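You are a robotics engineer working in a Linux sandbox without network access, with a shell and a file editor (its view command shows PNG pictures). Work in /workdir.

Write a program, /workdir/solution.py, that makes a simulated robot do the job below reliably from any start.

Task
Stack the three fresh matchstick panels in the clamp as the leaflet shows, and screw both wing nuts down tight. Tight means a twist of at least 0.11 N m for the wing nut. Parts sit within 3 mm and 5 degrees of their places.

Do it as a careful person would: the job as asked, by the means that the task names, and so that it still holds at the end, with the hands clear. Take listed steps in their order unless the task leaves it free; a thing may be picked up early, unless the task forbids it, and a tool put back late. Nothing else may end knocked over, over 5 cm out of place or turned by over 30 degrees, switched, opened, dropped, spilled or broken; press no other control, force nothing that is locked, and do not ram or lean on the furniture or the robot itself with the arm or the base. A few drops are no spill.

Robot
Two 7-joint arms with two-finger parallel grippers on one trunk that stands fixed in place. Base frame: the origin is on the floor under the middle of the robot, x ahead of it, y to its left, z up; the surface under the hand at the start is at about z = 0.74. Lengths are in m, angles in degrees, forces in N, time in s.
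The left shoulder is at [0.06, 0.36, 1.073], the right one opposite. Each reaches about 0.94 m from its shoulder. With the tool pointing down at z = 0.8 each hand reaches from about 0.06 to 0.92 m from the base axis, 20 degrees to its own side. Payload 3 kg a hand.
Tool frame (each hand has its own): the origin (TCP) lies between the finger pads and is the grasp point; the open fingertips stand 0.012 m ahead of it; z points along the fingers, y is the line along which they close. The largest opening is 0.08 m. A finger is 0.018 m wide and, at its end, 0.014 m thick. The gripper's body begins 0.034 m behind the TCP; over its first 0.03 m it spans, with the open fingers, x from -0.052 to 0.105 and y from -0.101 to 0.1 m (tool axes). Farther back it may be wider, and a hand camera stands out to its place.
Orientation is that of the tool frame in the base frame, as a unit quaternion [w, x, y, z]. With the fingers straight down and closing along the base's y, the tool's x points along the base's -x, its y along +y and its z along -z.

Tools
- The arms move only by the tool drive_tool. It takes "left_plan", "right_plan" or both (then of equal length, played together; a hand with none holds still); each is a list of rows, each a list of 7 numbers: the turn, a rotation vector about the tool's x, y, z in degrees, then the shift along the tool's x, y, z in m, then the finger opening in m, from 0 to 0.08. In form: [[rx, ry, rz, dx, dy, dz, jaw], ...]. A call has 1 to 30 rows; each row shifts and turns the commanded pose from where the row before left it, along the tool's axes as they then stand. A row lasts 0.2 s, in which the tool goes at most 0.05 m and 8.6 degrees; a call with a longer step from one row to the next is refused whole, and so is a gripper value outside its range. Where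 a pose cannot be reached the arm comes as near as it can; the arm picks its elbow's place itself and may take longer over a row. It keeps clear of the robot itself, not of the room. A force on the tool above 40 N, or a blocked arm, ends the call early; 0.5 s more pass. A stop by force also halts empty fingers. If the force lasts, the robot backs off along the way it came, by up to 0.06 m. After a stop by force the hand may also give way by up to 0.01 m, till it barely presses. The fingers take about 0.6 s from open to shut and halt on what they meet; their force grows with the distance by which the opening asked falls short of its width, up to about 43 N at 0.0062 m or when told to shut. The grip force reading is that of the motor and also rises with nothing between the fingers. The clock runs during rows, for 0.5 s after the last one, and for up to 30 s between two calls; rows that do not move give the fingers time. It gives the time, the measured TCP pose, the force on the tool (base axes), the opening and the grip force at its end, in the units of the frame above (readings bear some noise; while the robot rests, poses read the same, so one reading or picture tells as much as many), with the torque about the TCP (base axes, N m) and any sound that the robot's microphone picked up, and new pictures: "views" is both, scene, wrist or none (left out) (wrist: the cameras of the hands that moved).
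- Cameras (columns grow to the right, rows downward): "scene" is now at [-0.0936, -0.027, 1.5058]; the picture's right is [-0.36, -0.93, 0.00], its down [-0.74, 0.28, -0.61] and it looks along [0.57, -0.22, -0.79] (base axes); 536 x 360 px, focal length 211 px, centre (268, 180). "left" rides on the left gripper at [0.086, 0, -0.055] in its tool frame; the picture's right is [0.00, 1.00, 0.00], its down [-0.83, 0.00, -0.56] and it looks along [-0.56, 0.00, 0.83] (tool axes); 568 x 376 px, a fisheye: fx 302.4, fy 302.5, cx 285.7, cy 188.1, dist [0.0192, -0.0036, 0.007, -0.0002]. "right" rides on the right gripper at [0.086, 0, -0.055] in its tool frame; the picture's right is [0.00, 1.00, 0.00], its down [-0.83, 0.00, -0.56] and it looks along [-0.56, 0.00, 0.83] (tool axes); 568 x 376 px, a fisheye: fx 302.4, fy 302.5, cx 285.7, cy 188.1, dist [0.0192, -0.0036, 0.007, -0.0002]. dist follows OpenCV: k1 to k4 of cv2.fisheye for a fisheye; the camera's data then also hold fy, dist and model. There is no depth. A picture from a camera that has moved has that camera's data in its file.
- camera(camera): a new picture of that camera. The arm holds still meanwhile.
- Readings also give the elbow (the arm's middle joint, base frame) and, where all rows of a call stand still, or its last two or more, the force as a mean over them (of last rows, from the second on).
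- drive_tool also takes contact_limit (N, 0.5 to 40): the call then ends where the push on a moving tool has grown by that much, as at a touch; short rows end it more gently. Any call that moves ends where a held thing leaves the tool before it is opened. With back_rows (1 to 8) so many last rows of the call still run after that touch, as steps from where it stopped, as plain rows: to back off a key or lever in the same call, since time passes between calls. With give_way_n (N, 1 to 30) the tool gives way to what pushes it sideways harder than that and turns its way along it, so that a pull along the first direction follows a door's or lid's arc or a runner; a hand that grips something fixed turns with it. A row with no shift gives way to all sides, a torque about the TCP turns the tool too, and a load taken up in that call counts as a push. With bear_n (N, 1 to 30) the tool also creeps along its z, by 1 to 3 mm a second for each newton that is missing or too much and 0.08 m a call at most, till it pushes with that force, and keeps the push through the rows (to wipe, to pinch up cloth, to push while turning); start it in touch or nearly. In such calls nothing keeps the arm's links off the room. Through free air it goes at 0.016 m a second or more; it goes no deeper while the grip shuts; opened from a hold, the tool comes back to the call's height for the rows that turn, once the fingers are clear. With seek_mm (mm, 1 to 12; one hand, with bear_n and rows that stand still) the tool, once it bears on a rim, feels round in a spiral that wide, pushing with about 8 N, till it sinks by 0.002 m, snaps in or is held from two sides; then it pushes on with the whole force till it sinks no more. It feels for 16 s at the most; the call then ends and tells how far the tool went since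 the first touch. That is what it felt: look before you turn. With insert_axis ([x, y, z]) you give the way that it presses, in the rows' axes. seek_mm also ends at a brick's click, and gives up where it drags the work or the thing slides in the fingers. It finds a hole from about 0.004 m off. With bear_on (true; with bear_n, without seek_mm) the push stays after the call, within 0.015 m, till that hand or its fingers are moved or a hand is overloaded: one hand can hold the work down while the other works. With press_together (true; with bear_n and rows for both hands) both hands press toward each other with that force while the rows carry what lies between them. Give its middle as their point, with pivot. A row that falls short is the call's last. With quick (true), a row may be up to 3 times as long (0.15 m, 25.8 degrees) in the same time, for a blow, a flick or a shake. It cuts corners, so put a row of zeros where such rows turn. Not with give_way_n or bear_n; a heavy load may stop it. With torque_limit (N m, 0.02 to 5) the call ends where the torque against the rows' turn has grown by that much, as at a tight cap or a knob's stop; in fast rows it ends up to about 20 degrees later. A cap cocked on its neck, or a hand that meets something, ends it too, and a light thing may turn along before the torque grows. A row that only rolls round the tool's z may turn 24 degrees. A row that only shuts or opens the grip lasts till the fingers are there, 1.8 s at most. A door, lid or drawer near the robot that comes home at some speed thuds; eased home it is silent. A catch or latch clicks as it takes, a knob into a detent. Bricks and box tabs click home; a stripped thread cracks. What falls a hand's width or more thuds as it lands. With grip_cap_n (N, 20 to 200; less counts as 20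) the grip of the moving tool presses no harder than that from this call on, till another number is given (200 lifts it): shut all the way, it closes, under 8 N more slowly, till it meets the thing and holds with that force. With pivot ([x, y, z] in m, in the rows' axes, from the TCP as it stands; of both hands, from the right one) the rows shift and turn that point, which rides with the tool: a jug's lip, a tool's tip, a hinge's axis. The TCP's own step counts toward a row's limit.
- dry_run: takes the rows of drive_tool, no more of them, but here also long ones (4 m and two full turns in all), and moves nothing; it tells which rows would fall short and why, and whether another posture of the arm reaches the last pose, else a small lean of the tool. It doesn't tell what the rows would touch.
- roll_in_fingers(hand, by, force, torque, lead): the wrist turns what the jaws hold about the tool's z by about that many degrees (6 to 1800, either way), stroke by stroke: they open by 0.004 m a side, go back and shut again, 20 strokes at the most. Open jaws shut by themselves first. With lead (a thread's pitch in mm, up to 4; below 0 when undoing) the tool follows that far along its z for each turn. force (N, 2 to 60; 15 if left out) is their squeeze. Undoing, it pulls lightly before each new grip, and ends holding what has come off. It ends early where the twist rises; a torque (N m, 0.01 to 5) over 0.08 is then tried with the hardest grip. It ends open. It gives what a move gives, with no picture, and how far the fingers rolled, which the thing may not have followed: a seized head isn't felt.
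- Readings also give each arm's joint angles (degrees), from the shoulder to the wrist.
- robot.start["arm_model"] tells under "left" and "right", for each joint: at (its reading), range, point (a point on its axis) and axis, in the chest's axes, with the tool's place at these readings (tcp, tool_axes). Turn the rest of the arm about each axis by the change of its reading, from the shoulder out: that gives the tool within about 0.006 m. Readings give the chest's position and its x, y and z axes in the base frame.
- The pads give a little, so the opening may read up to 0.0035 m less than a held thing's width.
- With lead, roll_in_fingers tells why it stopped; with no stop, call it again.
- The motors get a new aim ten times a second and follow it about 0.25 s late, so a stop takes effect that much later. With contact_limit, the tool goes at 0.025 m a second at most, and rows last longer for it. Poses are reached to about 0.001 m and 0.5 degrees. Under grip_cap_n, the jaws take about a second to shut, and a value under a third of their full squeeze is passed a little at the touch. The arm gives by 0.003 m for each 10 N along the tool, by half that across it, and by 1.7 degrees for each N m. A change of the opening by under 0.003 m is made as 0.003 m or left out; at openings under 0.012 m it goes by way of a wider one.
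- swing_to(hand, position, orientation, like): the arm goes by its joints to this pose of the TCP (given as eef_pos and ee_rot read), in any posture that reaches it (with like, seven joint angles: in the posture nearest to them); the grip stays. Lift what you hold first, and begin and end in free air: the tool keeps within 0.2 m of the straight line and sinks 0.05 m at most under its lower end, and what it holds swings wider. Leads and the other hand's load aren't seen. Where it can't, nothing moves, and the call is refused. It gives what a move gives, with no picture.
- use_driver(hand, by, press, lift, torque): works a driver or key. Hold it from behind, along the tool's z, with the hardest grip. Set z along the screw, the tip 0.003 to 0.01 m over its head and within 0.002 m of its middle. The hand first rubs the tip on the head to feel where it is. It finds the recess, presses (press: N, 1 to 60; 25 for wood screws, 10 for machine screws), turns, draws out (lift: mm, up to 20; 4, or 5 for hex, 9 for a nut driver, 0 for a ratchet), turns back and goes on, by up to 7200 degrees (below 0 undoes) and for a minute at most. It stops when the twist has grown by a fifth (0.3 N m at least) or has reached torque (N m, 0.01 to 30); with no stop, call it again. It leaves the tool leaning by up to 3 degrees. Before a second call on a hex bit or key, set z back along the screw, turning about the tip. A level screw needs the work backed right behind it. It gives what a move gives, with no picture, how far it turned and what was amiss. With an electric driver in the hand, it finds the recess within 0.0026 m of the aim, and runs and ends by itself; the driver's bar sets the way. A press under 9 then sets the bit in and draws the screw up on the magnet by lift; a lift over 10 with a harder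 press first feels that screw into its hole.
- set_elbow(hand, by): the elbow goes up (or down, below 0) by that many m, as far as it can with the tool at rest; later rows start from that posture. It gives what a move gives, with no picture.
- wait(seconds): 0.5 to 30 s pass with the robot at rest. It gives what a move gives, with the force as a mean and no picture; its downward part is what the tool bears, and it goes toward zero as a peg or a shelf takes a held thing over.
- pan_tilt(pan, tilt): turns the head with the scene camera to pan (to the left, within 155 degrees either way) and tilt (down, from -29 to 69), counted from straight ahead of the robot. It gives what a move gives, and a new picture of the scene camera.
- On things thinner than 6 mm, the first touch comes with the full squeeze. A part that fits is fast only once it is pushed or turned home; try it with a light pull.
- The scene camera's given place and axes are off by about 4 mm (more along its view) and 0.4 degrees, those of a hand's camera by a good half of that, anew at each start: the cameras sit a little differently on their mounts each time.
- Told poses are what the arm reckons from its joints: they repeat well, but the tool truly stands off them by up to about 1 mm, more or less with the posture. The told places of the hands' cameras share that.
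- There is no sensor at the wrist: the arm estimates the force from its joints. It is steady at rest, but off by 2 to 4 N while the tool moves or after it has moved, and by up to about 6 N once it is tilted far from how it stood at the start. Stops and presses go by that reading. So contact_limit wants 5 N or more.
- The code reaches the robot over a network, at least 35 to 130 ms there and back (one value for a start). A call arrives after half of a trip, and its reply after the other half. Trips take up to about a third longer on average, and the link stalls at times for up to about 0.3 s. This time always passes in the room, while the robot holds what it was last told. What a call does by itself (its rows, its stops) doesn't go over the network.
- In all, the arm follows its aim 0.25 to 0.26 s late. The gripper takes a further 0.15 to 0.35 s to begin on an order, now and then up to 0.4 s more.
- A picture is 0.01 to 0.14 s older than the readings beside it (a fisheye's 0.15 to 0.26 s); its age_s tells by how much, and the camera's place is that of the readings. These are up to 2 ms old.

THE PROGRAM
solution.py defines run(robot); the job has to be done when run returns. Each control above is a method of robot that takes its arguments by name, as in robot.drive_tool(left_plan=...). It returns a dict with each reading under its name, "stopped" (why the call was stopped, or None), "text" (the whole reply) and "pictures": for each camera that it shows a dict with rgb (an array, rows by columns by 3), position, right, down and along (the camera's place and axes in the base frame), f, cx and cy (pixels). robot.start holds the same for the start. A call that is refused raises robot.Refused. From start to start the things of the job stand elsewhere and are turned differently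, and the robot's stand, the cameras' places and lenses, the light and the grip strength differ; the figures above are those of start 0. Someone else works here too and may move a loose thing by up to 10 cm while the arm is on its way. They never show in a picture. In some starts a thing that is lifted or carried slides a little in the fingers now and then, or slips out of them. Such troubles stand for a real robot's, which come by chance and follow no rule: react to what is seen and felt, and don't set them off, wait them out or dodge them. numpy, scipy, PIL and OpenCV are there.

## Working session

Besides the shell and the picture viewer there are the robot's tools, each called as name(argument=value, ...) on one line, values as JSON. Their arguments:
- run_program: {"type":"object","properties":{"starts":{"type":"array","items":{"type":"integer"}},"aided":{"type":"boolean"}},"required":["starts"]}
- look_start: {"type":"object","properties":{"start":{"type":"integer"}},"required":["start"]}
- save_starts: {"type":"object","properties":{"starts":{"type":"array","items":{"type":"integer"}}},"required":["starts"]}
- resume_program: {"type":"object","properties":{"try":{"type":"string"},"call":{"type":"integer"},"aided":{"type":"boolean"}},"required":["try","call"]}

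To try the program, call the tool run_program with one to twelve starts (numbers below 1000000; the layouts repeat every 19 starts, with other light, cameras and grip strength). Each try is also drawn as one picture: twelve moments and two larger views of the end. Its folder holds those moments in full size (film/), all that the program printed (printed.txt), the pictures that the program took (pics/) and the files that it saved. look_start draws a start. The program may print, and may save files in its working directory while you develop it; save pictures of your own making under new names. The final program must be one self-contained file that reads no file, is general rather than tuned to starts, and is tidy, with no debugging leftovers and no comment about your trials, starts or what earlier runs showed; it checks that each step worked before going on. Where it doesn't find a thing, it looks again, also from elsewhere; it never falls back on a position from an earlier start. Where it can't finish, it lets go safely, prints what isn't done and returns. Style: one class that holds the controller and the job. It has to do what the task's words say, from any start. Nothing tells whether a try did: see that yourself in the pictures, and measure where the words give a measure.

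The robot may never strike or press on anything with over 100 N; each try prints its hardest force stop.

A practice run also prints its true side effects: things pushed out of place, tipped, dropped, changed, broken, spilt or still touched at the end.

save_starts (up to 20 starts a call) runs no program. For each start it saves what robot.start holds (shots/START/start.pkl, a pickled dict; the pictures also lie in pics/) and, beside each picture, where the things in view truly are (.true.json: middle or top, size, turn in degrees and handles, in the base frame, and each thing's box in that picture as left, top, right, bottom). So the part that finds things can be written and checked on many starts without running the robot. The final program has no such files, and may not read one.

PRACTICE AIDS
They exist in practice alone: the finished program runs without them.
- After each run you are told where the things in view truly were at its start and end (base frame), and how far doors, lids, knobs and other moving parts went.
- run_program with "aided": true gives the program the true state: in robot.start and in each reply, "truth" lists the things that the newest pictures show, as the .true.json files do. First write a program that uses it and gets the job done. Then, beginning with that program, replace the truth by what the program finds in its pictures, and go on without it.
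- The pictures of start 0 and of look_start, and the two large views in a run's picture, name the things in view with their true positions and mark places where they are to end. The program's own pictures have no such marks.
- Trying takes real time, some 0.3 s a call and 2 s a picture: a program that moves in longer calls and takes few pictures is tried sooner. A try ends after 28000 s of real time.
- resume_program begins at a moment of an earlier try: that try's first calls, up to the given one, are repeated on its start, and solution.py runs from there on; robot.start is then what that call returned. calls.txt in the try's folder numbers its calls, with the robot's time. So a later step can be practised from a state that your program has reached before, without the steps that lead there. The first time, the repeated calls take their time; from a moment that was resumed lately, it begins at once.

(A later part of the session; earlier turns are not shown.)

```bash
cd /workdir; cat src/20_vision.py src/30_find.py
```

```text
    # ---------------------------------------------------------------- pictures

    def make_view(self, hand, picture, tool, jaw):
        """A picture with its camera, its colours scaled so that grey is grey and the mat's green is one."""
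        image = cv2.GaussianBlur(picture["rgb"].astype(np.float32), (0, 0), 0.6)
        red, green, blue = np.moveaxis(image, 2, 0)
        mat = (green > 1.03 * red) & (green > 1.15 * blue) & (red > 0.98 * blue) & (green > 25)
        if mat.mean() > 0.04:
            gain = MAT_COLOUR / np.median(image[mat], axis=0)
            grey = (self.likeness(image * gain, "white") > 0.2) & (image.max(axis=2) < 245)
            if grey.mean() > 0.02:
                white = np.median(image[grey], axis=0)
                gain = gain[1] * white[1] / white
            self.gain[hand] = gain
        told = np.eye(4)
        told[:3, :3] = Rotation.from_matrix(np.array([picture[k] for k in ("right", "down", "along")]).T).as_matrix()
        told[:3, 3] = picture["position"]
        return SimpleNamespace(hand=hand, image=image * self.gain[hand], told=told, tool=tool, lens=picture,
                               hiders=[(tool, planes) for planes in self.finger_planes(jaw)])

    def finger_planes(self, jaw):
        """The fingers and the gripper's body with some room round them, as they stand in the camera's way."""
        solids = [self.box((-0.05, 0.024), (-0.11, 0.11), (-0.08, -0.034))]
        for side in (-1, 1):
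            inner = jaw / 2 - 0.001
            tip = self.box((-0.011, 0.011), (side * inner, side * (inner + 0.017)), (-0.010, 0.014))
            root = self.box((-0.013, 0.013), (side * (inner + 0.012), side * (inner + 0.045)), (-0.04, -0.03))
            solids += [tip, np.vstack([tip[tip[:, 2] < 0], root])]
        return [self.planes(solid) for solid in solids]

    def camera(self, view):
        return view.told @ self.mount[view.hand]

    def project(self, view, points, camera=None):
        """The pixels of points in a fisheye picture."""
        camera = self.camera(view) if camera is None else camera
        local = (points - camera[:3, 3]) @ camera[:3, :3]
        lens, radius = view.lens, np.hypot(local[..., 0], local[..., 1]) + 1e-12
        angle = np.arctan2(radius, local[..., 2])
        bent = np.minimum(angle, 1.4) ** 2
        scale = angle * (1 + bent * np.polyval(np.array(lens["dist"])[::-1], bent)) / radius
        return local[..., :2] * scale[..., None] * (lens["f"], lens["fy"]) + (lens["cx"] - 0.5, lens["cy"] - 0.5)

    @staticmethod
    def sample(image, pixels):
        pixels = pixels.astype(np.float32)
        return cv2.remap(image, pixels[..., 0], pixels[..., 1], cv2.INTER_LINEAR)

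    def in_sight(self, view, points, hiders=()):
        """Which points lie within the picture and behind none of the solids, given as (pose, planes)."""
        pixels = self.project(view, points)
        seen = ((pixels > 4) & (pixels < np.array(view.image.shape[1::-1]) - 5)).all(axis=1)
        eye = self.camera(view)[:3, 3]
        for pose, planes in [*view.hiders, *hiders]:
            normals = planes[:, :3] @ pose[:3, :3].T
            height = normals @ (eye - pose[:3, 3]) + planes[:, 3] + 0.0002
            rate = (points[seen] - eye) @ normals.T + 1e-12
            reach = -height / rate
            enters = np.where(rate < 0, reach, 0).max(axis=1, initial=0)
            seen[seen] = enters >= np.where(rate > 0, reach, 1).min(axis=1, initial=1)
        return seen

    @staticmethod
    def likeness(image, colour):
        """How much each pixel looks like one of the kit's materials, from 0 to 1."""
        red, green, blue = np.moveaxis(image, -1, 0)
        light = (red + green + blue) / 3
        warm, yellow = (red - green) / (light + 0.08), (green - blue) / (light + 0.08)

        def ramp(value, low, high):
            return np.clip((value - low) / (high - low), 0, 1)

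        if colour == "wood":
            return ramp(warm, -0.08, -0.01) * ramp(warm + yellow, 0.05, 0.14)
        if colour == "brass":
            return ramp(warm, -0.07, 0.0) * ramp(yellow - 0.6 * warm, 0.17, 0.29)
        if colour == "teal":
            return ramp(-warm, 0.06, 0.14) * ramp(warm + yellow, 0.02, -0.08)
        if colour == "mat":
            return ramp(-warm, 0.02, 0.08) * ramp(warm + yellow, -0.02, 0.06) * ramp(yellow, 0.08, 0.18)
        grey = ramp(np.hypot(warm, yellow), 0.24, 0.12)
        if colour == "white":
            return grey * ramp(light, 0.9, 2.1)
        if colour == "black":
            return np.maximum(grey * ramp(light, 1.3, 0.7), ramp(light, 0.4, 0.25))
        return grey

    # ---------------------------------------------------------------- measuring by edges

    def visible_edges(self, view, kind, pose, hiders):
        """The edge points of a thing that a view shows, with their pixels and their outward directions there."""
        model = self.models[kind]
        to_eye = self.apply(np.linalg.inv(pose), self.camera(view)[:3, 3]) - model.points
        to_eye /= np.linalg.norm(to_eye, axis=1, keepdims=True)
        first, second = (to_eye * model.first).sum(axis=1), (to_eye * model.second).sum(axis=1)
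        outline = (first * second < 0) & ~model.rim
        sharp = (model.first * model.second).sum(axis=1) < 0.5
        crease = np.where(model.rim, first > 0.3, sharp & (np.minimum(first, second) > 0))
        chosen = np.flatnonzero(outline | crease)
        own = [(pose, planes) for planes in model.planes] if len(model.planes) > 1 else []
        chosen = chosen[self.in_sight(view, self.apply(pose, model.points[chosen]), [*own, *hiders])]
        points = model.points[chosen]
        pixels, along, outward = self.project(view, self.apply(pose, [
            points, points + 1e-4 * model.along[chosen], points + 1e-4 * (model.first + model.second)[chosen]]))
        length = np.linalg.norm(along - pixels, axis=1) + 1e-12
        along = (along - pixels) / length[:, None]
        normal = along[:, ::-1] * (1, -1)
        normal *= np.where((normal * (outward - pixels)).sum(axis=1) < 0, -1, 1)[:, None]
        return SimpleNamespace(view=view, points=points, pixels=pixels, along=along, normal=normal,
                               length=length, outline=outline[chosen], colours=model.colours[chosen])

    def edge_matches(self, view, kind, pose, reach, hiders):
        """A thing's visible edge points, each with the nearest fitting edge within so many pixels."""
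        edges = self.visible_edges(view, kind, pose, hiders)
        if len(edges.points) < 5:
            return None
        steps = np.arange(-2 * reach - 6, 2 * reach + 10) / 2
        lines = edges.pixels[:, None] + steps[:, None] * edges.normal[:, None]
        profile = sum(self.sample(view.image, lines + side * edges.along[:, None]) for side in (-1, 0, 1)) / 3
        like = np.zeros(profile.shape[:2])
        for colour in np.unique(edges.colours):
            like[edges.colours == colour] = self.likeness(profile[edges.colours == colour], colour)
        if kind == "nut":
            like = np.maximum(like, 0.6 * (profile[..., 0] > 1.8))
        light, shiny = profile.mean(axis=2), edges.colours == "steel"
        profile[shiny] = 3 * (profile[shiny] - light[shiny, :, None])
        slope = np.linalg.norm(profile[:, 2:] - profile[:, :-2], axis=2)
        before, here, after = slope[:, 4:-9], slope[:, 5:-8], slope[:, 6:-7]
        inside, outside, steps = like[:, 3:-12], like[:, 9:-6], steps[6:-9]
        if kind in ("beam", "collar"):
            inside = np.maximum(inside, like[:, :-15])
        clean = 1 - 0.7 * like[:, 15:] * (kind == "panel")
        fits = np.where(edges.outline[:, None], inside * clean * (1 - 0.6 * outside), 0.5 * np.maximum(inside, outside))
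        contrast = here / (light[:, 6:-9] + 0.3)
        score = np.sqrt(contrast) * fits * ((here >= before) & (here > after) & (contrast > 0.04))
        rows, best = np.arange(len(score)), (score * np.exp(-(steps / reach) ** 2)).argmax(axis=1)
        before, here, after = before[rows, best], here[rows, best], after[rows, best]
        offset = steps[best] + np.clip(0.25 * (after - before) / (2 * here - before - after + 1e-9), -0.25, 0.25)
        edges.found = edges.pixels + offset[:, None] * edges.normal
        edges.weight = np.minimum(score[rows, best] / 0.4, 1)
        edges.clean = np.where(edges.outline, clean[rows, best], 1)
        return edges

    def fit(self, kind, guess, views, spread, reaches=(8, 5, 3, 2, 2), hiders=(), axes=np.eye(3), calibrate=False):
        """Fit a thing's pose to its edges in some views; returns the pose and the share of edges that agree.

        spread tells how far the guess may be off along and about three axes, in m and degrees.
        With calibrate, the way that the camera sits on its mount is fitted as well.
        """
        hand = views[0].hand
        mount = self.mount[hand]
        scale = np.array([*spread, 0.3] + ([0.002] * 3 + [0.25] * 3 if calibrate else []))
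        state = np.zeros(len(scale))

        def unpack(values):
            values = values * scale
            seat = self.moved(np.eye(4), values[7:10], values[10:]) if calibrate else None
            return self.moved(guess, axes @ values[:3], axes @ values[3:6]), values[6], seat

        def errors(values):
            pose, swell, seat = unpack(values)
            return np.concatenate([
                ((self.project(m.view, self.apply(pose, m.points), m.view.told @ seat if calibrate else None)
                  - m.found) * m.normal).sum(axis=1) + swell * m.outline for m in matches])

        for reach in reaches:
            matches = [self.edge_matches(view, kind, unpack(state)[0], reach, hiders) for view in views]
            matches = [m for m in matches if m]
            if not matches:
                self.mount[hand] = mount
                return guess, 0.0
            weight = np.concatenate([m.weight for m in matches])
            error = errors(state)
            slopes = np.array([(errors(state + 1e-3 * unit) - error) / 1e-3 for unit in np.eye(len(state))]).T
            step = np.zeros(len(state))
            for tolerance in (reach, reach / 2, reach / 4, reach / 4):
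                trust = weight / (1 + ((error + slopes @ step) / tolerance) ** 2) ** 2 / tolerance
                step = -np.linalg.solve(slopes.T @ (slopes * trust[:, None]) + np.eye(len(state)),
                                        slopes.T @ (trust * error) + state)
            state += step
            if calibrate:
                self.mount[hand] = unpack(state)[2]
        worth = np.concatenate([np.where(m.outline, 1, 0.4) * m.length / m.length.mean() for m in matches])
        agreed = (np.abs(errors(state)) < 1.2) * (weight > 0.25) * np.concatenate([m.clean for m in matches])
        self.dbg = matches, errors(state), unpack(state)
        return unpack(state)[0], worth @ agreed / max(worth.sum(), 20)

    # ---------------------------------------------------------------- finding things

    def chart(self, views, level, middle, half, feature, hiders=()):
        """A feature of the pictures laid out on a level plane; returns the grid, the values and what was seen."""
        x, y = (np.arange(m - h, m + h, CELL) for m, h in zip(middle, half))
        grid = np.stack([*np.meshgrid(x, y, indexing="ij"), np.full((len(x), len(y)), level)], axis=2)
        total, weights = np.zeros(grid.shape[:2]), np.zeros(grid.shape[:2])
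        for view in views:
            away = grid - view.told[:3, 3]
            weight = self.in_sight(view, grid.reshape(-1, 3), hiders).reshape(grid.shape[:2])
            weight = weight * (away[..., 2] / np.linalg.norm(away, axis=2)) ** 6
            total += weight * self.sample(feature(view.image), self.project(view, grid))
            weights += weight
        return grid, total / (weights + 1e-9), weights > 0.004

    @staticmethod
    def patch_mean(values, seen, yaw, inner, outer):
        """Round each cell, the mean over a turned rectangle without an inner one, and how much of it was seen."""
        side = np.arange(-(np.hypot(*outer) // (2 * CELL)) - 1, np.hypot(*outer) // (2 * CELL) + 2) * CELL
        x, y = np.meshgrid(side, side, indexing="ij")
        cos, sin = np.cos(np.radians(yaw)), np.sin(np.radians(yaw))
        along, across = 2 * np.abs(x * cos + y * sin), 2 * np.abs(y * cos - x * sin)
        patch = (along <= outer[0]) & (across <= outer[1]) & ~((along < inner[0]) & (across < inner[1]))
        total, share = (cv2.filter2D(layer.astype(np.float32), -1, (patch / patch.sum()).astype(np.float32),
                                     borderType=cv2.BORDER_CONSTANT) for layer in (values * seen, seen))
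        return total / np.maximum(share, 0.5), share

    def candidates(self, kind, views, middle, half, hiders, count, floor=MAT):
        """Rough poses of things of a kind that lie at about the level of a floor, the likeliest first."""
        size = np.full(2, 0.018) if kind in ROUND else np.array(SIZE[kind][:2]) + 0.014 * (kind == "bed")
        level = floor + (0.005 * (floor > MAT) if kind in ROUND else 0.014)
        grid, like, seen = self.chart(views, level, middle, half, lambda im: self.likeness(im, COLOUR[kind]), hiders)
        if kind == "nut":
            like = cv2.morphologyEx(like, cv2.MORPH_CLOSE, np.ones((5, 5), np.uint8))
        yaws = np.arange(0, 180, 6) if kind not in ROUND else [0]
        scores = []
        for yaw in yaws:
            inside = self.patch_mean(like, seen, yaw, (0, 0), size)[0]
            if kind in ROUND:
                around = self.patch_mean(like, seen, yaw, size + 0.022, size + 0.036)[0]
            else:
                ends = self.patch_mean(like, seen, yaw, size + 0.008, size + (0.03, 0))[0]
                sides = self.patch_mean(like, seen, yaw, size + 0.008, size + (0, 0.03))[0]
                around = np.maximum(ends, sides) * 0.6 + (ends + sides) * 0.2
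            scores.append(inside - around)
        best, turn = np.max(scores, axis=0), np.argmax(scores, axis=0)
        best[~self.on_work_area(grid, 0.0 if kind == "bed" else 0.08)] = 0
        found = []
        while len(found) < count and best.max() > 0.15:
            cell = np.unravel_index(best.argmax(), best.shape)
            pose = self.pose((*grid[cell][:2], floor + SIZE[kind][2] / 2), z=yaws[turn[cell]])
            found.append((best[cell], pose))
            best[(np.abs(self.apply(np.linalg.inv(pose), grid)[..., :2]) < size * 0.5 + 0.012).all(axis=2)] = 0
        return found

    def on_work_area(self, points, margin):
        """Whether points lie over the board, within a margin round it, or between it and the leaflet."""
        x, y, _ = np.moveaxis(self.apply(np.linalg.inv(self.board), points), -1, 0)
        return (np.abs(x) < BOARD[0] / 2 + margin) & (-BOARD[1] / 2 - margin < y) & (y < BOARD[1] / 2 + 2 * margin)

    def inset(self, pose):
        """How far a place lies within the board's edges."""
        return (np.array(BOARD) / 2 - np.abs(self.apply(np.linalg.inv(self.board), pose[:3, 3])[:2])).min()
< truncated lines 251-259 >
...(light, cv2.MORPH_CLOSE, np.ones((7, 7), np.uint8))
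            return np.clip((filled - light) / filled.clip(0.1) / 0.2, 0, 1) * (filled > 1.1)

        grid, lines, seen = self.chart(views, TABLE, self.board[:2, 3] + (0.25, 0), (0.2, 0.45), line)
        seen &= self.apply(np.linalg.inv(self.board), grid)[..., 1] > BOARD[1] / 2 + 0.008
        yaws = np.arange(60, 121)
        scores = np.array([self.patch_mean(lines, seen, yaw, (0, 0), (LEAFLET[1], 0.005))[0] for yaw in yaws])
        k, *cell = np.unravel_index((scores - 4 * (grid[..., 0] - grid[0, 0, 0]) * 0.5).argmax(), scores.shape)
        return self.pose(grid[tuple(cell)], z=yaws[k] - 90)

    def find_board(self, views):
        """The pose of the green board; its y points away from the robot."""
        grid, like, seen = self.chart(views, MAT, (0.55, -0.1), (0.35, 0.75), lambda im: self.likeness(im, "mat"))
        _, labels, stats, _ = cv2.connectedComponentsWithStats(((like > 0.5) & seen).astype(np.uint8))
        self.expect(len(stats) > 1, "the board wasn't seen")
        cells = grid[labels == 1 + stats[1:, cv2.CC_STAT_AREA].argmax()][:, :2]
        middle, (length, width), yaw = cv2.minAreaRect(cells.astype(np.float32))
        return self.pose((*middle, MAT), z=(yaw + 90 * (length < width)) % 180 - 180)

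    def close_up(self, kind, place, view, hiders):
        """The part of a picture round a place: the blob of a round part's colour, and its edges by direction."""
        middle, eye = self.project(view, place), self.camera(view)[:3, 3]
        reach = int(0.04 * view.lens["f"] / np.linalg.norm(place - eye))
        corner = np.round(middle).astype(int) - reach
        pixels = corner + np.stack(np.meshgrid(*[np.arange(2 * reach + 1)] * 2), axis=2)
        steps = np.linalg.pinv((self.project(view, place + 1e-3 * np.eye(3)) - middle).T / 1e-3)
        points = place + (pixels - middle) @ steps.T
        seen = self.in_sight(view, points.reshape(-1, 3), hiders).reshape(pixels.shape[:2])
        image = self.sample(view.image, pixels)
        like = self.likeness(image, COLOUR[kind]) * seen
        count, labels = cv2.connectedComponents(cv2.dilate((like > 0.4).astype(np.uint8), np.ones((3, 3))))
        if count < 2:
            return None
        near = like * np.exp(-(np.linalg.norm(pixels - middle, axis=2) / (0.35 * reach)) ** 2)
        blob = like * (labels == 1 + np.bincount(labels.ravel(), near.ravel())[1:].argmax())
        if kind == "nut":
            like = np.maximum(like, 0.6 * (image[..., 0] > 1.8) * cv2.dilate(blob, np.ones((9, 9))))
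        down, right = np.gradient(image, axis=(0, 1)) / (image.mean(axis=2, keepdims=True) + 0.3)
        edges = np.zeros((2, 16, *like.shape), np.float32)
        for k, (cos, sin, _) in enumerate(self.rod(1, [0], sides=16)):
            slope = np.linalg.norm(right * cos + down * sin, axis=2) - np.linalg.norm(down * cos - right * sin, axis=2)
            slope = np.sqrt(np.clip(slope / 0.12, 0, 1))
            inside, outside = (self.sample(like, pixels - corner + side * np.array([cos, sin])) for side in (-2, 2))
            edges[:, k] = slope * np.maximum(inside, outside) * 0.7, slope * inside * (1 - 0.6 * outside)
        return SimpleNamespace(view=view, corner=corner, seen=seen, blob=blob, edges=edges, eye=eye, steps=steps,
                               middle=(points * blob[..., None]).sum(axis=(0, 1)) / blob.sum())

    def blob_score(self, kind, pose, crop):
        """How well a thing's filled outline covers the blob of its colour, and nothing else."""
        drawn = np.zeros(crop.blob.shape, np.uint8)
        for solid in self.models[kind].solids:
            pixels = (self.project(crop.view, self.apply(pose, solid)) - crop.corner) * 8
            cv2.fillConvexPoly(drawn, cv2.convexHull(pixels.astype(np.int32)), 1, shift=3)
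        common = (drawn * crop.blob).sum()
        return common / ((drawn * crop.seen).sum() + crop.blob.sum() - common + 1)

    def edge_score(self, kind, pose, crop, hiders, play):
        """How well a thing's edges lie on those of a picture if it may shift by a share of the crop, and that shift."""
        edges = self.visible_edges(crop.view, kind, pose, hiders)
        way = np.round(np.arctan2(edges.normal[:, 1], edges.normal[:, 0]) * 8 / np.pi).astype(int) % 16
        most = round(play * len(crop.blob) / 2)
        shifts = 2 * np.mgrid[-most:most + 1, -most:most + 1].reshape(2, -1).T
        at = (np.round(edges.pixels - crop.corner).astype(int) + shifts[:, None]).clip(0, len(crop.blob) - 1)
        scores = crop.edges[edges.outline.astype(int), way, at[..., 1], at[..., 0]].sum(axis=1) / (len(way) + 15)
        return scores.max(), crop.steps @ shifts[scores.argmax()]

    def orient(self, kind, place, views, hiders=()):
        """The pose of a collar or nut that lies near a place, any way up; None if nothing of its colour is there."""
        crops = [self.close_up(kind, place, view, hiders) for view in views
                 if self.in_sight(view, place[None], hiders)[0]]
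        crops = [crop for crop in crops if crop]
        if not crops:
            return None
        middle = self.crossing(crops, [crop.middle for crop in crops], place)
        ranked = []
        for turn in self.lies[kind]:
            pose = self.pose(middle) @ turn
            scores, shifts = zip(*[self.edge_score(kind, pose, crop, hiders, 0.09) for crop in crops])
            ranked.append((np.mean(scores), pose, shifts))
        ranked.sort(key=lambda entry: -entry[0])
        fits = []
        for _, pose, shifts in ranked[:8]:
            pose = self.moved(pose, self.crossing(crops, middle + shifts, middle) - middle)
            pose, _ = self.fit(kind, pose, [crop.view for crop in crops], [0.004] * 3 + [10] * 3, (5, 3, 2, 2), hiders)
            fits.append(pose)
        return max(fits, key=lambda pose: sum(self.edge_score(kind, pose, crop, hiders, 0)[0]
                                              + self.blob_score(kind, pose, crop) / 2 for crop in crops))

    @staticmethod
    def crossing(crops, points, guess):
        """Where the lines from the cameras through some points meet; a guess of the height breaks ties."""
        rays = [point - crop.eye for crop, point in zip(crops, points)]
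        across = [np.eye(3) - np.outer(ray, ray) / (ray @ ray) for ray in rays] + [np.diag((0, 0, 0.02))]
        return np.linalg.solve(sum(across), sum(matrix @ point for matrix, point in zip(across, [*points, guess])))

    def ways_to_lie(self, kind):
        """Turns that cover the ways a round part can lie, with the middle of its outline at the origin."""
        spins = range(0, 180, 20) if kind == "nut" else [0]
        turns = [self.pose(z=yaw) for yaw in (range(0, 180, 12) if kind == "nut" else [0])]
        for lean in (25, 55, 90, 125, 155) if kind == "nut" else (25, 55, 90):
            for heading in np.arange(0, 360, 20 / np.sin(np.radians(lean))):
                turns += [self.pose(x=lean, z=heading) @ self.pose(z=spin) for spin in spins]
        return [turn @ self.pose((0, 0, 0.0025 * (kind == "nut"))) for turn in turns]

    def measure(self, kind, guess, views, hiders):
        """The pose of a loose part that lies near a rough pose, and the share of its edges that the views confirm.

        A pose that rests on something flat is preferred, and a level one most.
        """
        if kind in ROUND:
            guess = self.orient(kind, guess[:3, 3], views, hiders)
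            if guess is None:
                return None, 0.0
        spread, reaches = ((0.001,) * 3 + (2,) * 3, (3, 2)) if kind in ROUND else ((0.008,) * 3 + (2, 6, 4), (12, 8, 5, 3, 2))
        free, share = self.fit(kind, guess, views, spread, reaches, hiders, guess[:3, :3])
        if kind != "nut" and free[2, 2] < 0:
            free = free @ self.pose(x=180)
        inside = self.inset(free)
        floors = [TABLE] * int(inside < SIZE[kind][0] / 2) + [MAT] * int(inside > -0.01) + [RISER] * (kind in SLABS)
        floors += [BED, BEAM_TOP] * (kind in ROUND and self.over_bed(free))
        starts = [(free, 2, 0.2)] + [(self.pose(free[:3, 3], z=self.yaw(free)), 0, 0.3)] * int(self.tilt(free) < 30)
        options = [(share, free, share)]
        for floor, (start, tilt, bonus) in itertools.product(floors, starts):
            drop = floor - self.apply(start, self.models[kind].points)[:, 2].min()
            if abs(drop) < 0.013:
                pose, share = self.fit(kind, self.moved(start, (0, 0, drop)), views, (0.004, 0.004, 0, tilt, tilt, 3),
                                       (6, 4, 3, 2), hiders)
                options.append((share + bonus - 0.2 * (drop / 0.008) ** 2, pose, share))
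        _, pose, share = max(options, key=lambda option: option[0])
        return self.heads_up(pose, views) if kind == "panel" else pose, share

    def heads_up(self, pose, views):
        """A panel's pose, turned so that its y points to the red heads."""
        redness = []
        for side in (-1, 1):
            points = self.apply(pose, self.box(np.linspace(-0.055, 0.055, 23), [side * 0.018], [0.00375]))
            colours = np.vstack([self.sample(view.image, self.project(view, points)[None])[0][self.in_sight(view, points)]
                                 for view in views]).sum(axis=0)
            redness.append(colours[0] / (colours[1] + 1e-9))
        return pose if redness[1] > redness[0] else pose @ self.pose(z=180)

    def evidence(self, kind, view, known):
        """By pixel: what speaks for a slab of a kind (below zero, against it), for a panel's heads, and what counts.

        Known things may hide the slab or look like it. A panel is a little yellower than the bed.
        """
        like = self.likeness(view.image, COLOUR[kind])
        hue = view.image @ (-1, 2, -1) / (view.image.mean(axis=2) + 0.08)
        heads = like * np.clip((-hue - 0.02) / 0.1, 0, 1)
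        owner = np.zeros(like.shape, np.uint8)
        for k, thing in enumerate([self.bed, *known], 1):
            points = self.models[thing.kind].points
            points = points[points[:, 2] <= 0] * (1.1, 1.2, 1) if thing is self.bed else points * 1.05
            pixels = self.project(view, self.apply(thing.pose, points))
            cv2.fillConvexPoly(owner, cv2.convexHull(pixels.astype(np.int32)), k)
        wood = (owner == 1) & (like > 0.9)
        if kind == "panel" and wood.any():
            yellower = np.clip((cv2.blur(hue, (3, 3)) - np.percentile(hue[wood], 40) - 0.015) / 0.025, 0, 1)
            like = np.where(owner == 1, np.maximum(like * yellower, heads), like)
        layers = np.dstack([np.where(owner > 1, like, 1.5 * like - 0.5), heads, np.ones_like(like)])
        layers[np.isin(owner, [k for k, thing in enumerate(known, 2) if thing.kind == kind])] = (0, 0, 1)
        layers[round(FINGER_ROW * len(layers)):] = 0
        return cv2.GaussianBlur(layers.astype(np.float32), (0, 0), 0.7)

    def judge(self, kind, views, known):
        """A function that scores poses of a slab: they should cover much of its colour, stand out and have room."""
        x, y, z = np.array(SIZE[kind]) / 2 - 0.0015
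        inner = self.box(np.linspace(-x, x, 7), (-y, 0, y), (-z, z))
        outer = np.array([(-x / 2, -1), (-x / 2, 1), (x / 2, -1), (x / 2, 1), (-x - 0.014, 0), (x + 0.014, 0)])
        heads = (inner[:, 1] > 0) & (kind == "panel")
        layers, heights = [self.evidence(kind, view, known) for view in views], self.relief(0, self.stack)

        def scores(poses):
            turns, places = poses[:, :3, :3], poses[:, :3, 3]
            points = inner @ turns.transpose(0, 2, 1) + places[:, None]
            total, seen = 0.0, 0.2
            for view, layer in zip(views, layers):
                away = places - view.told[:3, 3]
                across = np.cross(turns[..., 0], away)
                across /= np.linalg.norm(across, axis=1, keepdims=True)
                half = np.abs(across[:, None] @ turns)[:, 0] @ (0, y, z)
                ring = outer @ np.stack([turns[..., 0], across * (half[:, None] + 0.009)], axis=1) + places[:, None]
                within, around = (self.sample(layer, self.project(view, at)) for at in (points, ring))
                cover = np.where(heads, within[..., 1], within[..., 0]).mean(axis=1)
                weight = (0.3 / np.linalg.norm(away, axis=1)) ** 4
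                total += weight * (cover - around[..., 0].clip(0).mean(axis=1)) * half / y
                seen += weight * within[..., 2].mean(axis=1)
            sunk = -self.above(heights, points.reshape(-1, 3)).reshape(len(poses), -1)
            return total / seen - (sunk / 0.008).clip(0, 1).mean(axis=1)

        return scores

    def breed(self, scores, place):
        """The pose near a place that scores best, bred from random ones."""
        poses = np.tile(self.pose(place), (4000, 1, 1))
        poses[:, :3, 3] += self.chance.normal(0, (0.025, 0.025, 0.015), (len(poses), 3))
        angles = self.chance.uniform(-1, 1, (len(poses), 3)) * (180, 35, 180)
        poses[:, :3, :3] = Rotation.from_euler("xyz", angles, degrees=True).as_matrix()
        for spread in np.geomspace(1, 0.04, 28):
            poses = poses[np.argsort(-scores(poses))[:round(10 + 100 * spread)].repeat(10)]
            noise = self.chance.normal(0, spread, (len(poses), 6)) * (self.chance.random((len(poses), 6)) < 0.6)
            noise[::10] = 0
            steps = np.tile(np.eye(4), (len(poses), 1, 1))
            steps[:, :3, 3] = noise[:, :3] * (0.02, 0.01, 0.01)
            steps[:, :3, :3] = Rotation.from_rotvec(noise[:, 3:] * (0.5, 0.2, 0.2)).as_matrix()
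            poses = poses @ steps
        return poses[0]

    def search(self, kind, places, views, known):
        """The pose of a slab that lies anyhow near one of some places; None if there is none."""
        scores = self.judge(kind, views, known)
        poses = np.array([self.breed(scores, place) for place in places])
        marks = scores(poses) * self.on_work_area(poses[:, :3, 3], 0.08)
        if marks.max() < 0.2:
            return None
        pose = poses[marks.argmax()]
        fits = [self.fit(kind, self.moved(pose @ self.pose(x=roll), (0, 0, rise)), self.nearest(views, pose, 5),
                         (0.003,) * 3 + (4, 3, 3), (5, 3, 2, 2), self.hiders([self.bed, *self.stack]), pose[:3, :3])
                for roll in (0, -15, 15, -35, 35) for rise in (0, -0.005)]
        pose = max(fits, key=lambda fit: fit[1] + scores(fit[0][None])[0])[0]
        return pose if pose[2, 2] > 0 else pose @ self.pose(y=180)

    def nearest(self, views, pose, count):
        """The nearest ones of the views in which a place isn't hidden by the stack."""
        views = sorted(views, key=lambda view: (not self.in_sight(view, pose[None, :3, 3], self.hiders(self.stack))[0],
                                                np.linalg.norm((view.told - pose)[:3, 3])))
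        return views[:count]
```

```bash
cd /workdir; sed -n 60,78p src/30_find.py; cat src/40_move.py src/50_world.py
```

```text
    def inset(self, pose):
        """How far a place lies within the board's edges."""
        return (np.array(BOARD) / 2 - np.abs(self.apply(np.linalg.inv(self.board), pose[:3, 3])[:2])).min()

    def over_bed(self, pose):
        return bool((np.abs(self.apply(np.linalg.inv(self.bed.pose), pose[:3, 3])[:2]) < (0.1, 0.053)).all())

    def find_leaflet(self, views):
        """The middle of the leaflet's foot, from the dark line that it leaves on the table."""
        def line(image):
            light = image.min(axis=2)
            filled = cv2.morphologyEx(light, cv2.MORPH_CLOSE, np.ones((7, 7), np.uint8))
            return np.clip((filled - light) / filled.clip(0.1) / 0.2, 0, 1) * (filled > 1.1)

        grid, lines, seen = self.chart(views, TABLE, self.board[:2, 3] + (0.25, 0), (0.2, 0.45), line)
        seen &= self.apply(np.linalg.inv(self.board), grid)[..., 1] > BOARD[1] / 2 + 0.008
        yaws = np.arange(60, 121)
        scores = np.array([self.patch_mean(lines, seen, yaw, (0, 0), (LEAFLET[1], 0.005))[0] for yaw in yaws])
    # ---------------------------------------------------------------- moving

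    @staticmethod
    def expect(condition, trouble):
        if not condition:
            raise InterruptedError(trouble)

    def tool(self, hand):
        w, x, y, z = self.state[hand + "_ee_rot"]
        pose = self.pose(self.state[hand + "_eef_pos"])
        pose[:3, :3] = Rotation.from_quat([x, y, z, w]).as_matrix()
        return pose

    def width(self, hand):
        return self.state[hand + "_gripper_width"]

    def play(self, hand, rows, **options):
        """Run rows of (turn, shift) and tell whether they ran to their end. What is held must stay held."""
        for first in range(0, len(rows), 30):
            plan = [[*map(float, row), self.jaw[hand]] for row in rows[first:first + 30]]
            self.state = self.robot.drive_tool(**{hand + "_plan": plan}, **options)
            stopped = self.state["stopped"] or ""
            if self.held and self.held.hand == hand:
                self.expect(self.width(hand) > 0.6 * self.held.width and "left the tool" not in stopped,
                            f"the {self.held.kind} slipped in the fingers")
            if stopped:
                return False
        return True

    def rows(self, hand, poses, step=0.04, turn=8.0):
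        """Rows that lead from the tool's pose through some poses."""
        rows, now = [], self.tool(hand)
        for pose in poses:
            shift, spin = self.gap(now, pose)
            count = int(max(np.linalg.norm(shift) / step, np.linalg.norm(spin) / turn)) + 1
            for _ in range(count):
                rows.append([*(spin @ now[:3, :3] / count), *(shift @ now[:3, :3] / count)])
                now = self.moved(now, shift / count, spin / count)
        return rows

    def set_jaw(self, hand, opening, **options):
        self.jaw[hand] = float(min(opening, 0.08))
        self.play(hand, [[0] * 6], **options)

    def twist(self, hand, pose):
        """How far a tool pose is turned about the vertical from the middle of the wrist's range."""
        _, _, z, w = Rotation.from_matrix((pose @ DOWN)[:3, :3]).as_quat()
        x, y, _ = pose[:3, 3] - SHOULDER[hand]
        return (np.degrees(2 * np.arctan2(z, w) - np.arctan2(y, x)) + 45 * SIDE[hand] + 180) % 360 - 180

    def twisted(self, hand, pose, twist):
        """A tool pose turned about the vertical till it has a given twist."""
        return self.moved(pose, turn=(0, 0, twist - self.twist(hand, pose)))

    @staticmethod
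    def stretch(hand, pose):
        """How far the wrist would be beyond an easy reach of the shoulder."""
        x, y, z = (pose[:3, 3] - SHOULDER[hand]) @ pose[:3, :3]
        return np.hypot(np.hypot(x, y) - 0.088, z - 0.207) - 0.705

    def in_reach(self, hand, pose):
        return self.stretch(hand, pose) <= 0 and abs(self.twist(hand, pose)) <= TWIST_RANGE

    def relief(self, margin, things=None):
        """The height map of the scenery and some things, all of them grown sideways by a margin.

        What lies beyond the work area, or hasn't been seen yet, counts as standing high.
        """
        things = self.stack + self.loose if things is None else things
        heights = np.full(MAP_SHAPE, TABLE + (0.11 if self.scenery else LEAFLET[2]), np.float32)
        solids = [self.apply(thing.pose, solid) for thing in self.scenery + things
                  for solid in self.models[thing.kind].solids]
        for corners in sorted(solids, key=lambda corners: corners[:, 2].max()):
            cells = np.round((corners[:, 1::-1] - MAP_CORNER[::-1]) / MAP_CELL * 16).astype(np.int32)
            cv2.fillConvexPoly(heights, cv2.convexHull(cells), corners[:, 2].max(), shift=4)
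        side = 2 * round(margin / MAP_CELL) + 1
        return cv2.dilate(heights, cv2.getStructuringElement(cv2.MORPH_ELLIPSE, (side, side)))

    @staticmethod
    def above(heights, points):
        """How far each point lies above a height map."""
        cells = np.round((points[:, :2] - MAP_CORNER) / MAP_CELL).astype(int).clip(0, np.array(MAP_SHAPE) - 1)
        return points[:, 2] - heights[cells[:, 0], cells[:, 1]]

    def room(self, heights, tool, opening, held=None):
        """How far a hand, with what it holds, stays above a height map."""
        finger = self.finger + (0, opening / 2, 0)
        points = [self.body, finger, finger * (1, -1, 1)]
        if held:
            points.append(self.apply(held.pose, self.models[held.kind].points))
        return self.above(heights, self.apply(tool, np.vstack(points))).min()

    def route(self, hand, goal):
        """Poses that lead from the tool's pose to a goal, or as low over it as is safe. Parts are carried low."""
        start, heights = self.tool(hand), self.relief(0.02)
        first, last = self.twist(hand, start), self.twist(hand, goal)
        shift, lean = self.gap(self.twisted(hand, start, 0), self.twisted(hand, goal, 0))
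        count = min(int(max(np.linalg.norm(shift) / 0.03, abs(last - first) / 15, np.linalg.norm(lean) / 15)) + 1, 24)
        held = self.held if self.held and self.held.hand == hand else None
        poses, levels = [], []
        for share in np.linspace(0, 1, count + 1):
            pose = self.moved(self.twisted(hand, start, 0), share * shift, share * lean)
            poses.append(self.twisted(hand, pose, first + share * (last - first)))
            levels.append(pose[2, 3] + 0.03 - self.room(heights, poses[-1], self.width(hand), held))
        for k, pose in enumerate(poses):
            pose[2, 3] = max(min(start[2, 3], goal[2, 3]) if held else pose[2, 3], *levels[max(k - 2, 0):k + 3])
        return poses + [self.moved(goal, (0, 0, max(levels[-1] - goal[2, 3], 0)))]

    def can_reach(self, hand, goal):
        """Whether the arm can follow the route to a goal, and go down to it, once the other has made way."""
        self.park(OTHER[hand])
        plan = [[*map(float, row), self.jaw[hand]] for row in self.rows(hand, self.route(hand, goal) + [goal], 1, 179)]
        return "every row is in reach" in self.robot.dry_run(**{hand + "_plan": plan})["text"]

    def travel(self, hand, goal):
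        """Bring a hand to a goal, or over it if that lies low; the other hand makes way first."""
        self.park(OTHER[hand])
        self.expect(self.play(hand, self.rows(hand, self.route(hand, goal))), "the arm met something on its way")
        self.raise_elbow(hand)

    def raise_elbow(self, hand):
        """Bring an elbow that has come to lean sideways back over the line from the shoulder to the hand."""
        x, y, _ = self.tool(hand)[:3, 3] - SHOULDER[hand]
        for _ in range(4):
            if abs((self.state[hand + "_elbow"] - SHOULDER[hand]) @ (-y, x, 0)) > 0.08 * np.hypot(x, y):
                self.state = self.robot.set_elbow(hand=hand, by=0.2)

    def park(self, hand):
        """Bring a hand out of the way, with its arm in a plain posture."""
        goal = self.twisted(hand, self.pose(PARK[hand]) @ DOWN, 0)
        if np.linalg.norm(self.tool(hand)[:3, 3] - goal[:3, 3]) > 0.03:
            if self.play(hand, self.rows(hand, self.route(hand, goal))):
                x, y, z, w = Rotation.from_matrix(goal[:3, :3]).as_quat()
                self.state = self.robot.swing_to(hand=hand, position=list(PARK[hand]), orientation=[w, x, y, z],
                                                 like=PARK_JOINTS)

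    def settle(self, hand, goal, tolerance=0.0005):
        """Correct the tool's pose till the ends of a slab in it would be that near to their places."""
        for _ in range(7):
            now = self.tool(hand)
            shift, turn = self.gap(now, goal)
            if np.hypot(*shift[:2]) + np.radians(abs(turn[2])) * STUD_X < tolerance and abs(shift[2]) < 0.002:
                break
            self.play(hand, self.rows(hand, [self.moved(now, 0.8 * shift, 0.8 * turn)]))

    def lower(self, hand, goal):
        """Go straight down to a goal, gently, and tell how far over it a touch stopped the tool."""
        self.settle(hand, self.moved(goal, (0, 0, self.tool(hand)[2, 3] - goal[2, 3])), 0.002)
        return self.sink(hand, goal[2, 3])

    def sink(self, hand, level):
        """Go to a level, very gently at first and at last, and tell how far over it a touch stopped the tool."""
        now, rows = self.tool(hand), []
        whole = level - now[2, 3]
        first, last = np.clip(whole / 2, -0.006, 0), np.clip(whole / 2, -0.005, 0)
        for way, step in ((first, 0.002), (whole - first - last, 0.005), (last, 0.0013)):
            rows += self.rows(hand, [self.moved(now, (0, 0, way))], step) if way else []
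        self.play(hand, rows, contact_limit=8)
        return self.tool(hand)[2, 3] - level

    def rise(self, hand, height):
        self.play(hand, self.rows(hand, [self.moved(self.tool(hand), (0, 0, height))], 0.015))

    def look(self, hand):
        picture = self.robot.camera(camera=hand)["pictures"][hand]
        return self.make_view(hand, picture, self.tool(hand), self.width(hand))

    def look_from(self, hand, pose):
        """A picture from a tool pose, or from as near to it as the arm reaches."""
        while self.stretch(hand, pose) > 0:
            pose = self.moved(pose, 0.01 * (SHOULDER[hand] - pose[:3, 3]) * (1, 1, 0))
        self.travel(hand, self.twisted(hand, pose, np.clip(self.twist(hand, pose), -TWIST_RANGE, TWIST_RANGE)))
        return self.look(hand)

    # ---------------------------------------------------------------- knowing where things are

    def hiders(self, things, margin=0.0):
        return [(thing.pose, self.models[thing.kind].cover - (0, 0, 0, margin)) for thing in things]

    def survey(self):
        """Look over the whole work area, each time from other places, and list the parts that are still loose."""
        shift = np.array([(0, 0), (0.05, 0.06), (-0.04, -0.06)][self.surveys % 3])
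        self.surveys += 1
        views = []
        for hand, x, y in (("left", 0.45, 0.18), ("left", 0.65, 0.18), ("right", 0.45, -0.12), ("right", 0.65, -0.12),
                           ("right", 0.65, -0.42), ("right", 0.45, -0.42)):
            if self.jaw[hand] < 0.08:
                self.set_jaw(hand, 0.08)
            views.append(self.look_from(hand, self.pose((*(shift + (x, y)), 1.045), y=24) @ DOWN))
        if self.bed:
            over = self.pose((*self.bed.pose[:2, 3], 0.97)) @ DOWN
            views += [self.look_from("right", self.twisted("right", over, twist) @ self.pose((0.06, 0, 0)))
                      for twist in (-130, -70, 0, 70, 130)]
        else:
            self.find_clamp(views)
        self.take_stock(views)

    def find_clamp(self, views):
        """Find the board, the leaflet and the bed, and learn from the bed how the hand cameras sit."""
        self.board = self.find_board(views)
        self.leaflet = self.thing("leaflet", self.find_leaflet(views))
        found = self.candidates("bed", views, self.board[:2, 3], (0.2, 0.45), self.hiders([self.leaflet]), 1)
        self.expect(found and found[0][0] > 0.5, "the clamp's bed wasn't seen")
        bed = self.thing("bed", self.pose((*found[0][1][:2, 3], BED), z=self.yaw(found[0][1]) % 180 - 180))
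        board = self.thing("board", self.board)
        self.scenery = [self.thing("table", self.board), board, self.leaflet, bed]
        for hand in ("right", "left"):
            seen = [view for view in views if view.hand == hand]
            for twist in (-90, 0, 90):
                over = self.twisted(hand, self.pose((*bed.pose[:2, 3], 0.91)) @ DOWN, twist * -SIDE[hand])
                seen.append(self.look_from(hand, over @ self.pose((0.02, 0, 0))))
            bed.pose, share = self.fit("bed", bed.pose, seen, (0.005, 0.005, 0.0003, 0, 0, 3), (14, 8, 5, 3, 2, 2),
                                       calibrate=True)
            self.expect(share > 0.3, "the clamp's bed couldn't be measured")
        self.board = board.pose = self.fit("board", self.board, views, (0.004, 0.004, 0, 0, 0, 1),
                                           hiders=self.hiders([self.leaflet, bed]))[0]
        self.bed = bed

    def take_stock(self, views):
        """List the loose parts: of each kind the best fitting ones, as many as the stack still needs."""
        self.loose = []
        for kind in ("beam", "caul", "panel", "nut", "collar"):
            needed = ORDER[len(self.stack):].count(kind)
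            poses = self.sightings(kind, views, needed + 4) if needed else []
            for pose in poses:
                others = [thing for thing in self.stack + self.loose if thing.kind == kind]
                if needed and all(np.linalg.norm((thing.pose - pose)[:3, 3]) > 0.015 for thing in others):
                    if kind in ROUND or self.lies_flat(kind, pose, views):
                        self.loose.append(self.thing(kind, pose))
                        self.note_risers(self.loose[-1])
                        needed -= 1
            places = [*self.apply(self.bed.pose, self.box([0], (-0.08, -0.04, 0, 0.04, 0.08), [0.025])),
                      *[pose[:3, 3] for pose in poses]]
            for _ in range(needed * (kind in SLABS)):
                pose = self.search(kind, places, views, self.stack + self.loose)
                self.loose += [] if pose is None else [self.thing(kind, pose, askew=True)]

    def sightings(self, kind, views, count):
        """Poses at which a part of a kind may lie, the likeliest first. A small one may have fallen on the clamp."""
        known = [self.leaflet, self.bed, *self.stack, *self.loose]
        hiders = self.hiders(known, 0.004)
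        rough = self.candidates(kind, views, self.board[:2, 3] + (0.03, 0), (0.3, 0.55), hiders, count)
        for floor in (BED, BEAM_TOP, BED + STUD_TOP) if kind in ROUND and self.surveys > 1 else ():
            found = self.candidates(kind, views, self.bed.pose[:2, 3], (0.13, 0.13), hiders, 3, floor)
            rough += [(likely, guess) for likely, guess in found if self.over_bed(guess)]
        found = []
        for likely, guess in rough:
            pose, share = self.measure(kind, guess, self.nearest(views, guess, 3), self.hiders(known))
            if share > 0.25 or kind in SLABS:
                found.append((share + likely, pose))
        return [pose for _, pose in sorted(found, key=lambda entry: -entry[0])]

    def lies_flat(self, kind, pose, views):
        """Whether the views bear out that a slab lies level at a pose, and no higher than on the risers."""
        return (self.tilt(pose) < 3 and pose[2, 3] < RISER + SIZE[kind][2] / 2 + 0.003
                and self.judge(kind, views, self.stack + self.loose)(pose[None])[0] > 0.3)

    def note_risers(self, slab):
        """Where a panel or caul lies level at the risers' height beside the bed, a pair of them is under it."""
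        pose = self.pose((*slab.pose[:2, 3], RISER), z=self.yaw(slab.pose))
        raised = abs(slab.pose[2, 3] - SIZE[slab.kind][2] / 2 - RISER) < 0.004 and not slab.askew
        raised &= abs(self.apply(np.linalg.inv(self.bed.pose), pose[:3, 3])[0]) > 0.18
        known = [thing.pose for thing in self.scenery if thing.kind == "risers"]
        if slab.kind in ("panel", "caul") and raised and all(np.linalg.norm((at - pose)[:3, 3]) > 0.04 for at in known):
            self.scenery.append(self.thing("risers", pose))

    def look_over(self, hand, place):
        """Two pictures from close over a place; steeper ones if it lies behind the stack."""
        if self.jaw[hand] < 0.08:
            self.set_jaw(hand, 0.08)
        x, y, z = self.apply(np.linalg.inv(self.bed.pose), place)
        ahead, lean = (0.06, 24) if abs(x) < 0.11 and 0.02 < y < 0.09 and z < 0.04 and self.stack else (-0.005, 0)
        sides = sorted((-0.07, 0.07), key=lambda side: abs(place[1] + side - self.tool(hand)[1, 3]))
        return [self.look_from(hand, self.pose(place + (ahead, side, 0.135), y=lean) @ DOWN) for side in sides]

    def examine(self, hand, thing):
        """Measure a loose part from close by."""
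        place, kind = thing.pose[:3, 3], thing.kind
        views = self.look_over(hand, place)
        others = [other for other in self.stack + self.loose if other is not thing]
        if thing.askew:
            pose, _ = self.fit(kind, thing.pose, views, (0.001,) * 3 + (1,) * 3, (4, 2, 2), self.hiders(others))
            there = self.judge(kind, views, others)(pose[None])[0] > 0.1
        else:
            pose, share = self.measure(kind, thing.pose, views, self.hiders([self.bed, *others]))
            there = share > 0.35 and np.linalg.norm(pose[:3, 3] - place) < 0.03
        self.expect(there, f"the {kind} isn't where it was")
        thing.pose = pose
        self.note_risers(thing)

    def fit_held(self, view):
        """The pose of the held part, which may have slid or tipped in the fingers, and the share of edges that agree."""
        held, axes = self.held, view.tool[:3, :3]
        spread = (0.003, 0.001, 0.002, 1.5, 4, 1) if held.kind in SLABS else (0.003, 0.001, 0.0007, 1, 5, 8)
        tips = [self.pose((0, 0, z), y=y) for y in (0, -12, 12, -25, 25) for z in (0, -0.005, 0.005)]
        slides = [self.pose((x, 0, 0)) for x in np.arange(-0.0175, 0.02, 0.005)]
        rolls = [self.pose(x=x) for x in (-7, 7) if held.kind in SLABS]
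        best, most = self.fit(held.kind, view.tool @ held.pose, [view], spread, (4, 3, 2, 2), axes=axes)
        lead = 0.07 * (held.kind in SLABS)
        for moves in (tips, slides, tips[:3] + rolls):
            now = np.linalg.inv(view.tool) @ best
            lean = self.pose(y=np.degrees(np.arctan2(now[0, 2], now[2, 2]))) @ DOWN
            for move in moves:
                guess = view.tool @ lean @ move @ np.linalg.inv(lean) @ now
                pose, share = self.fit(held.kind, guess, [view], spread, (14, 8, 5, 3, 2, 2), axes=axes)
                share -= 20 * abs((pose - view.tool @ held.pose)[:3, 3] @ axes[:, 2]) * (held.kind in ROUND)
                if share > most + max(lead, 0.02):
                    best, most, lead = pose, share, 0
        return best, most

    def measure_held(self, view):
        pose, share = self.fit_held(view)
        self.expect(share > 0.25, f"the {self.held.kind} can't be made out in the fingers")
        self.held.pose = np.linalg.inv(view.tool) @ pose
        view.hiders += self.hiders([self.thing(self.held.kind, pose)])

    def view_bed(self):
        """Measure the held part and the bed in the same two pictures, so that the camera's errors cancel."""
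        hand = self.held.hand
        over = self.bed.pose @ self.pose((0, 0, 0.135), z=90 - 90 * SIDE[hand]) @ DOWN
        poses = sorted((over @ self.pose((0.04, side, 0)) for side in (-0.07, 0.07)),
                       key=lambda pose: np.linalg.norm((pose - self.tool(hand))[:2, 3]))
        views = []
        for pose in poses:
            views.append(self.look_from(hand, pose))
            self.measure_held(views[-1])
        pose, share = self.fit("bed", self.bed.pose, views, (0.002, 0.002, 0.002, 0, 0, 1),
                               hiders=self.hiders(self.stack))
        self.expect(share > 0.25, "the clamp's bed isn't where it was")
        shift, turn = self.gap(self.bed.pose, pose)
        for thing in [self.bed, *self.stack]:
            thing.pose = self.moved(thing.pose, shift * (1, 1, 0), turn)
```

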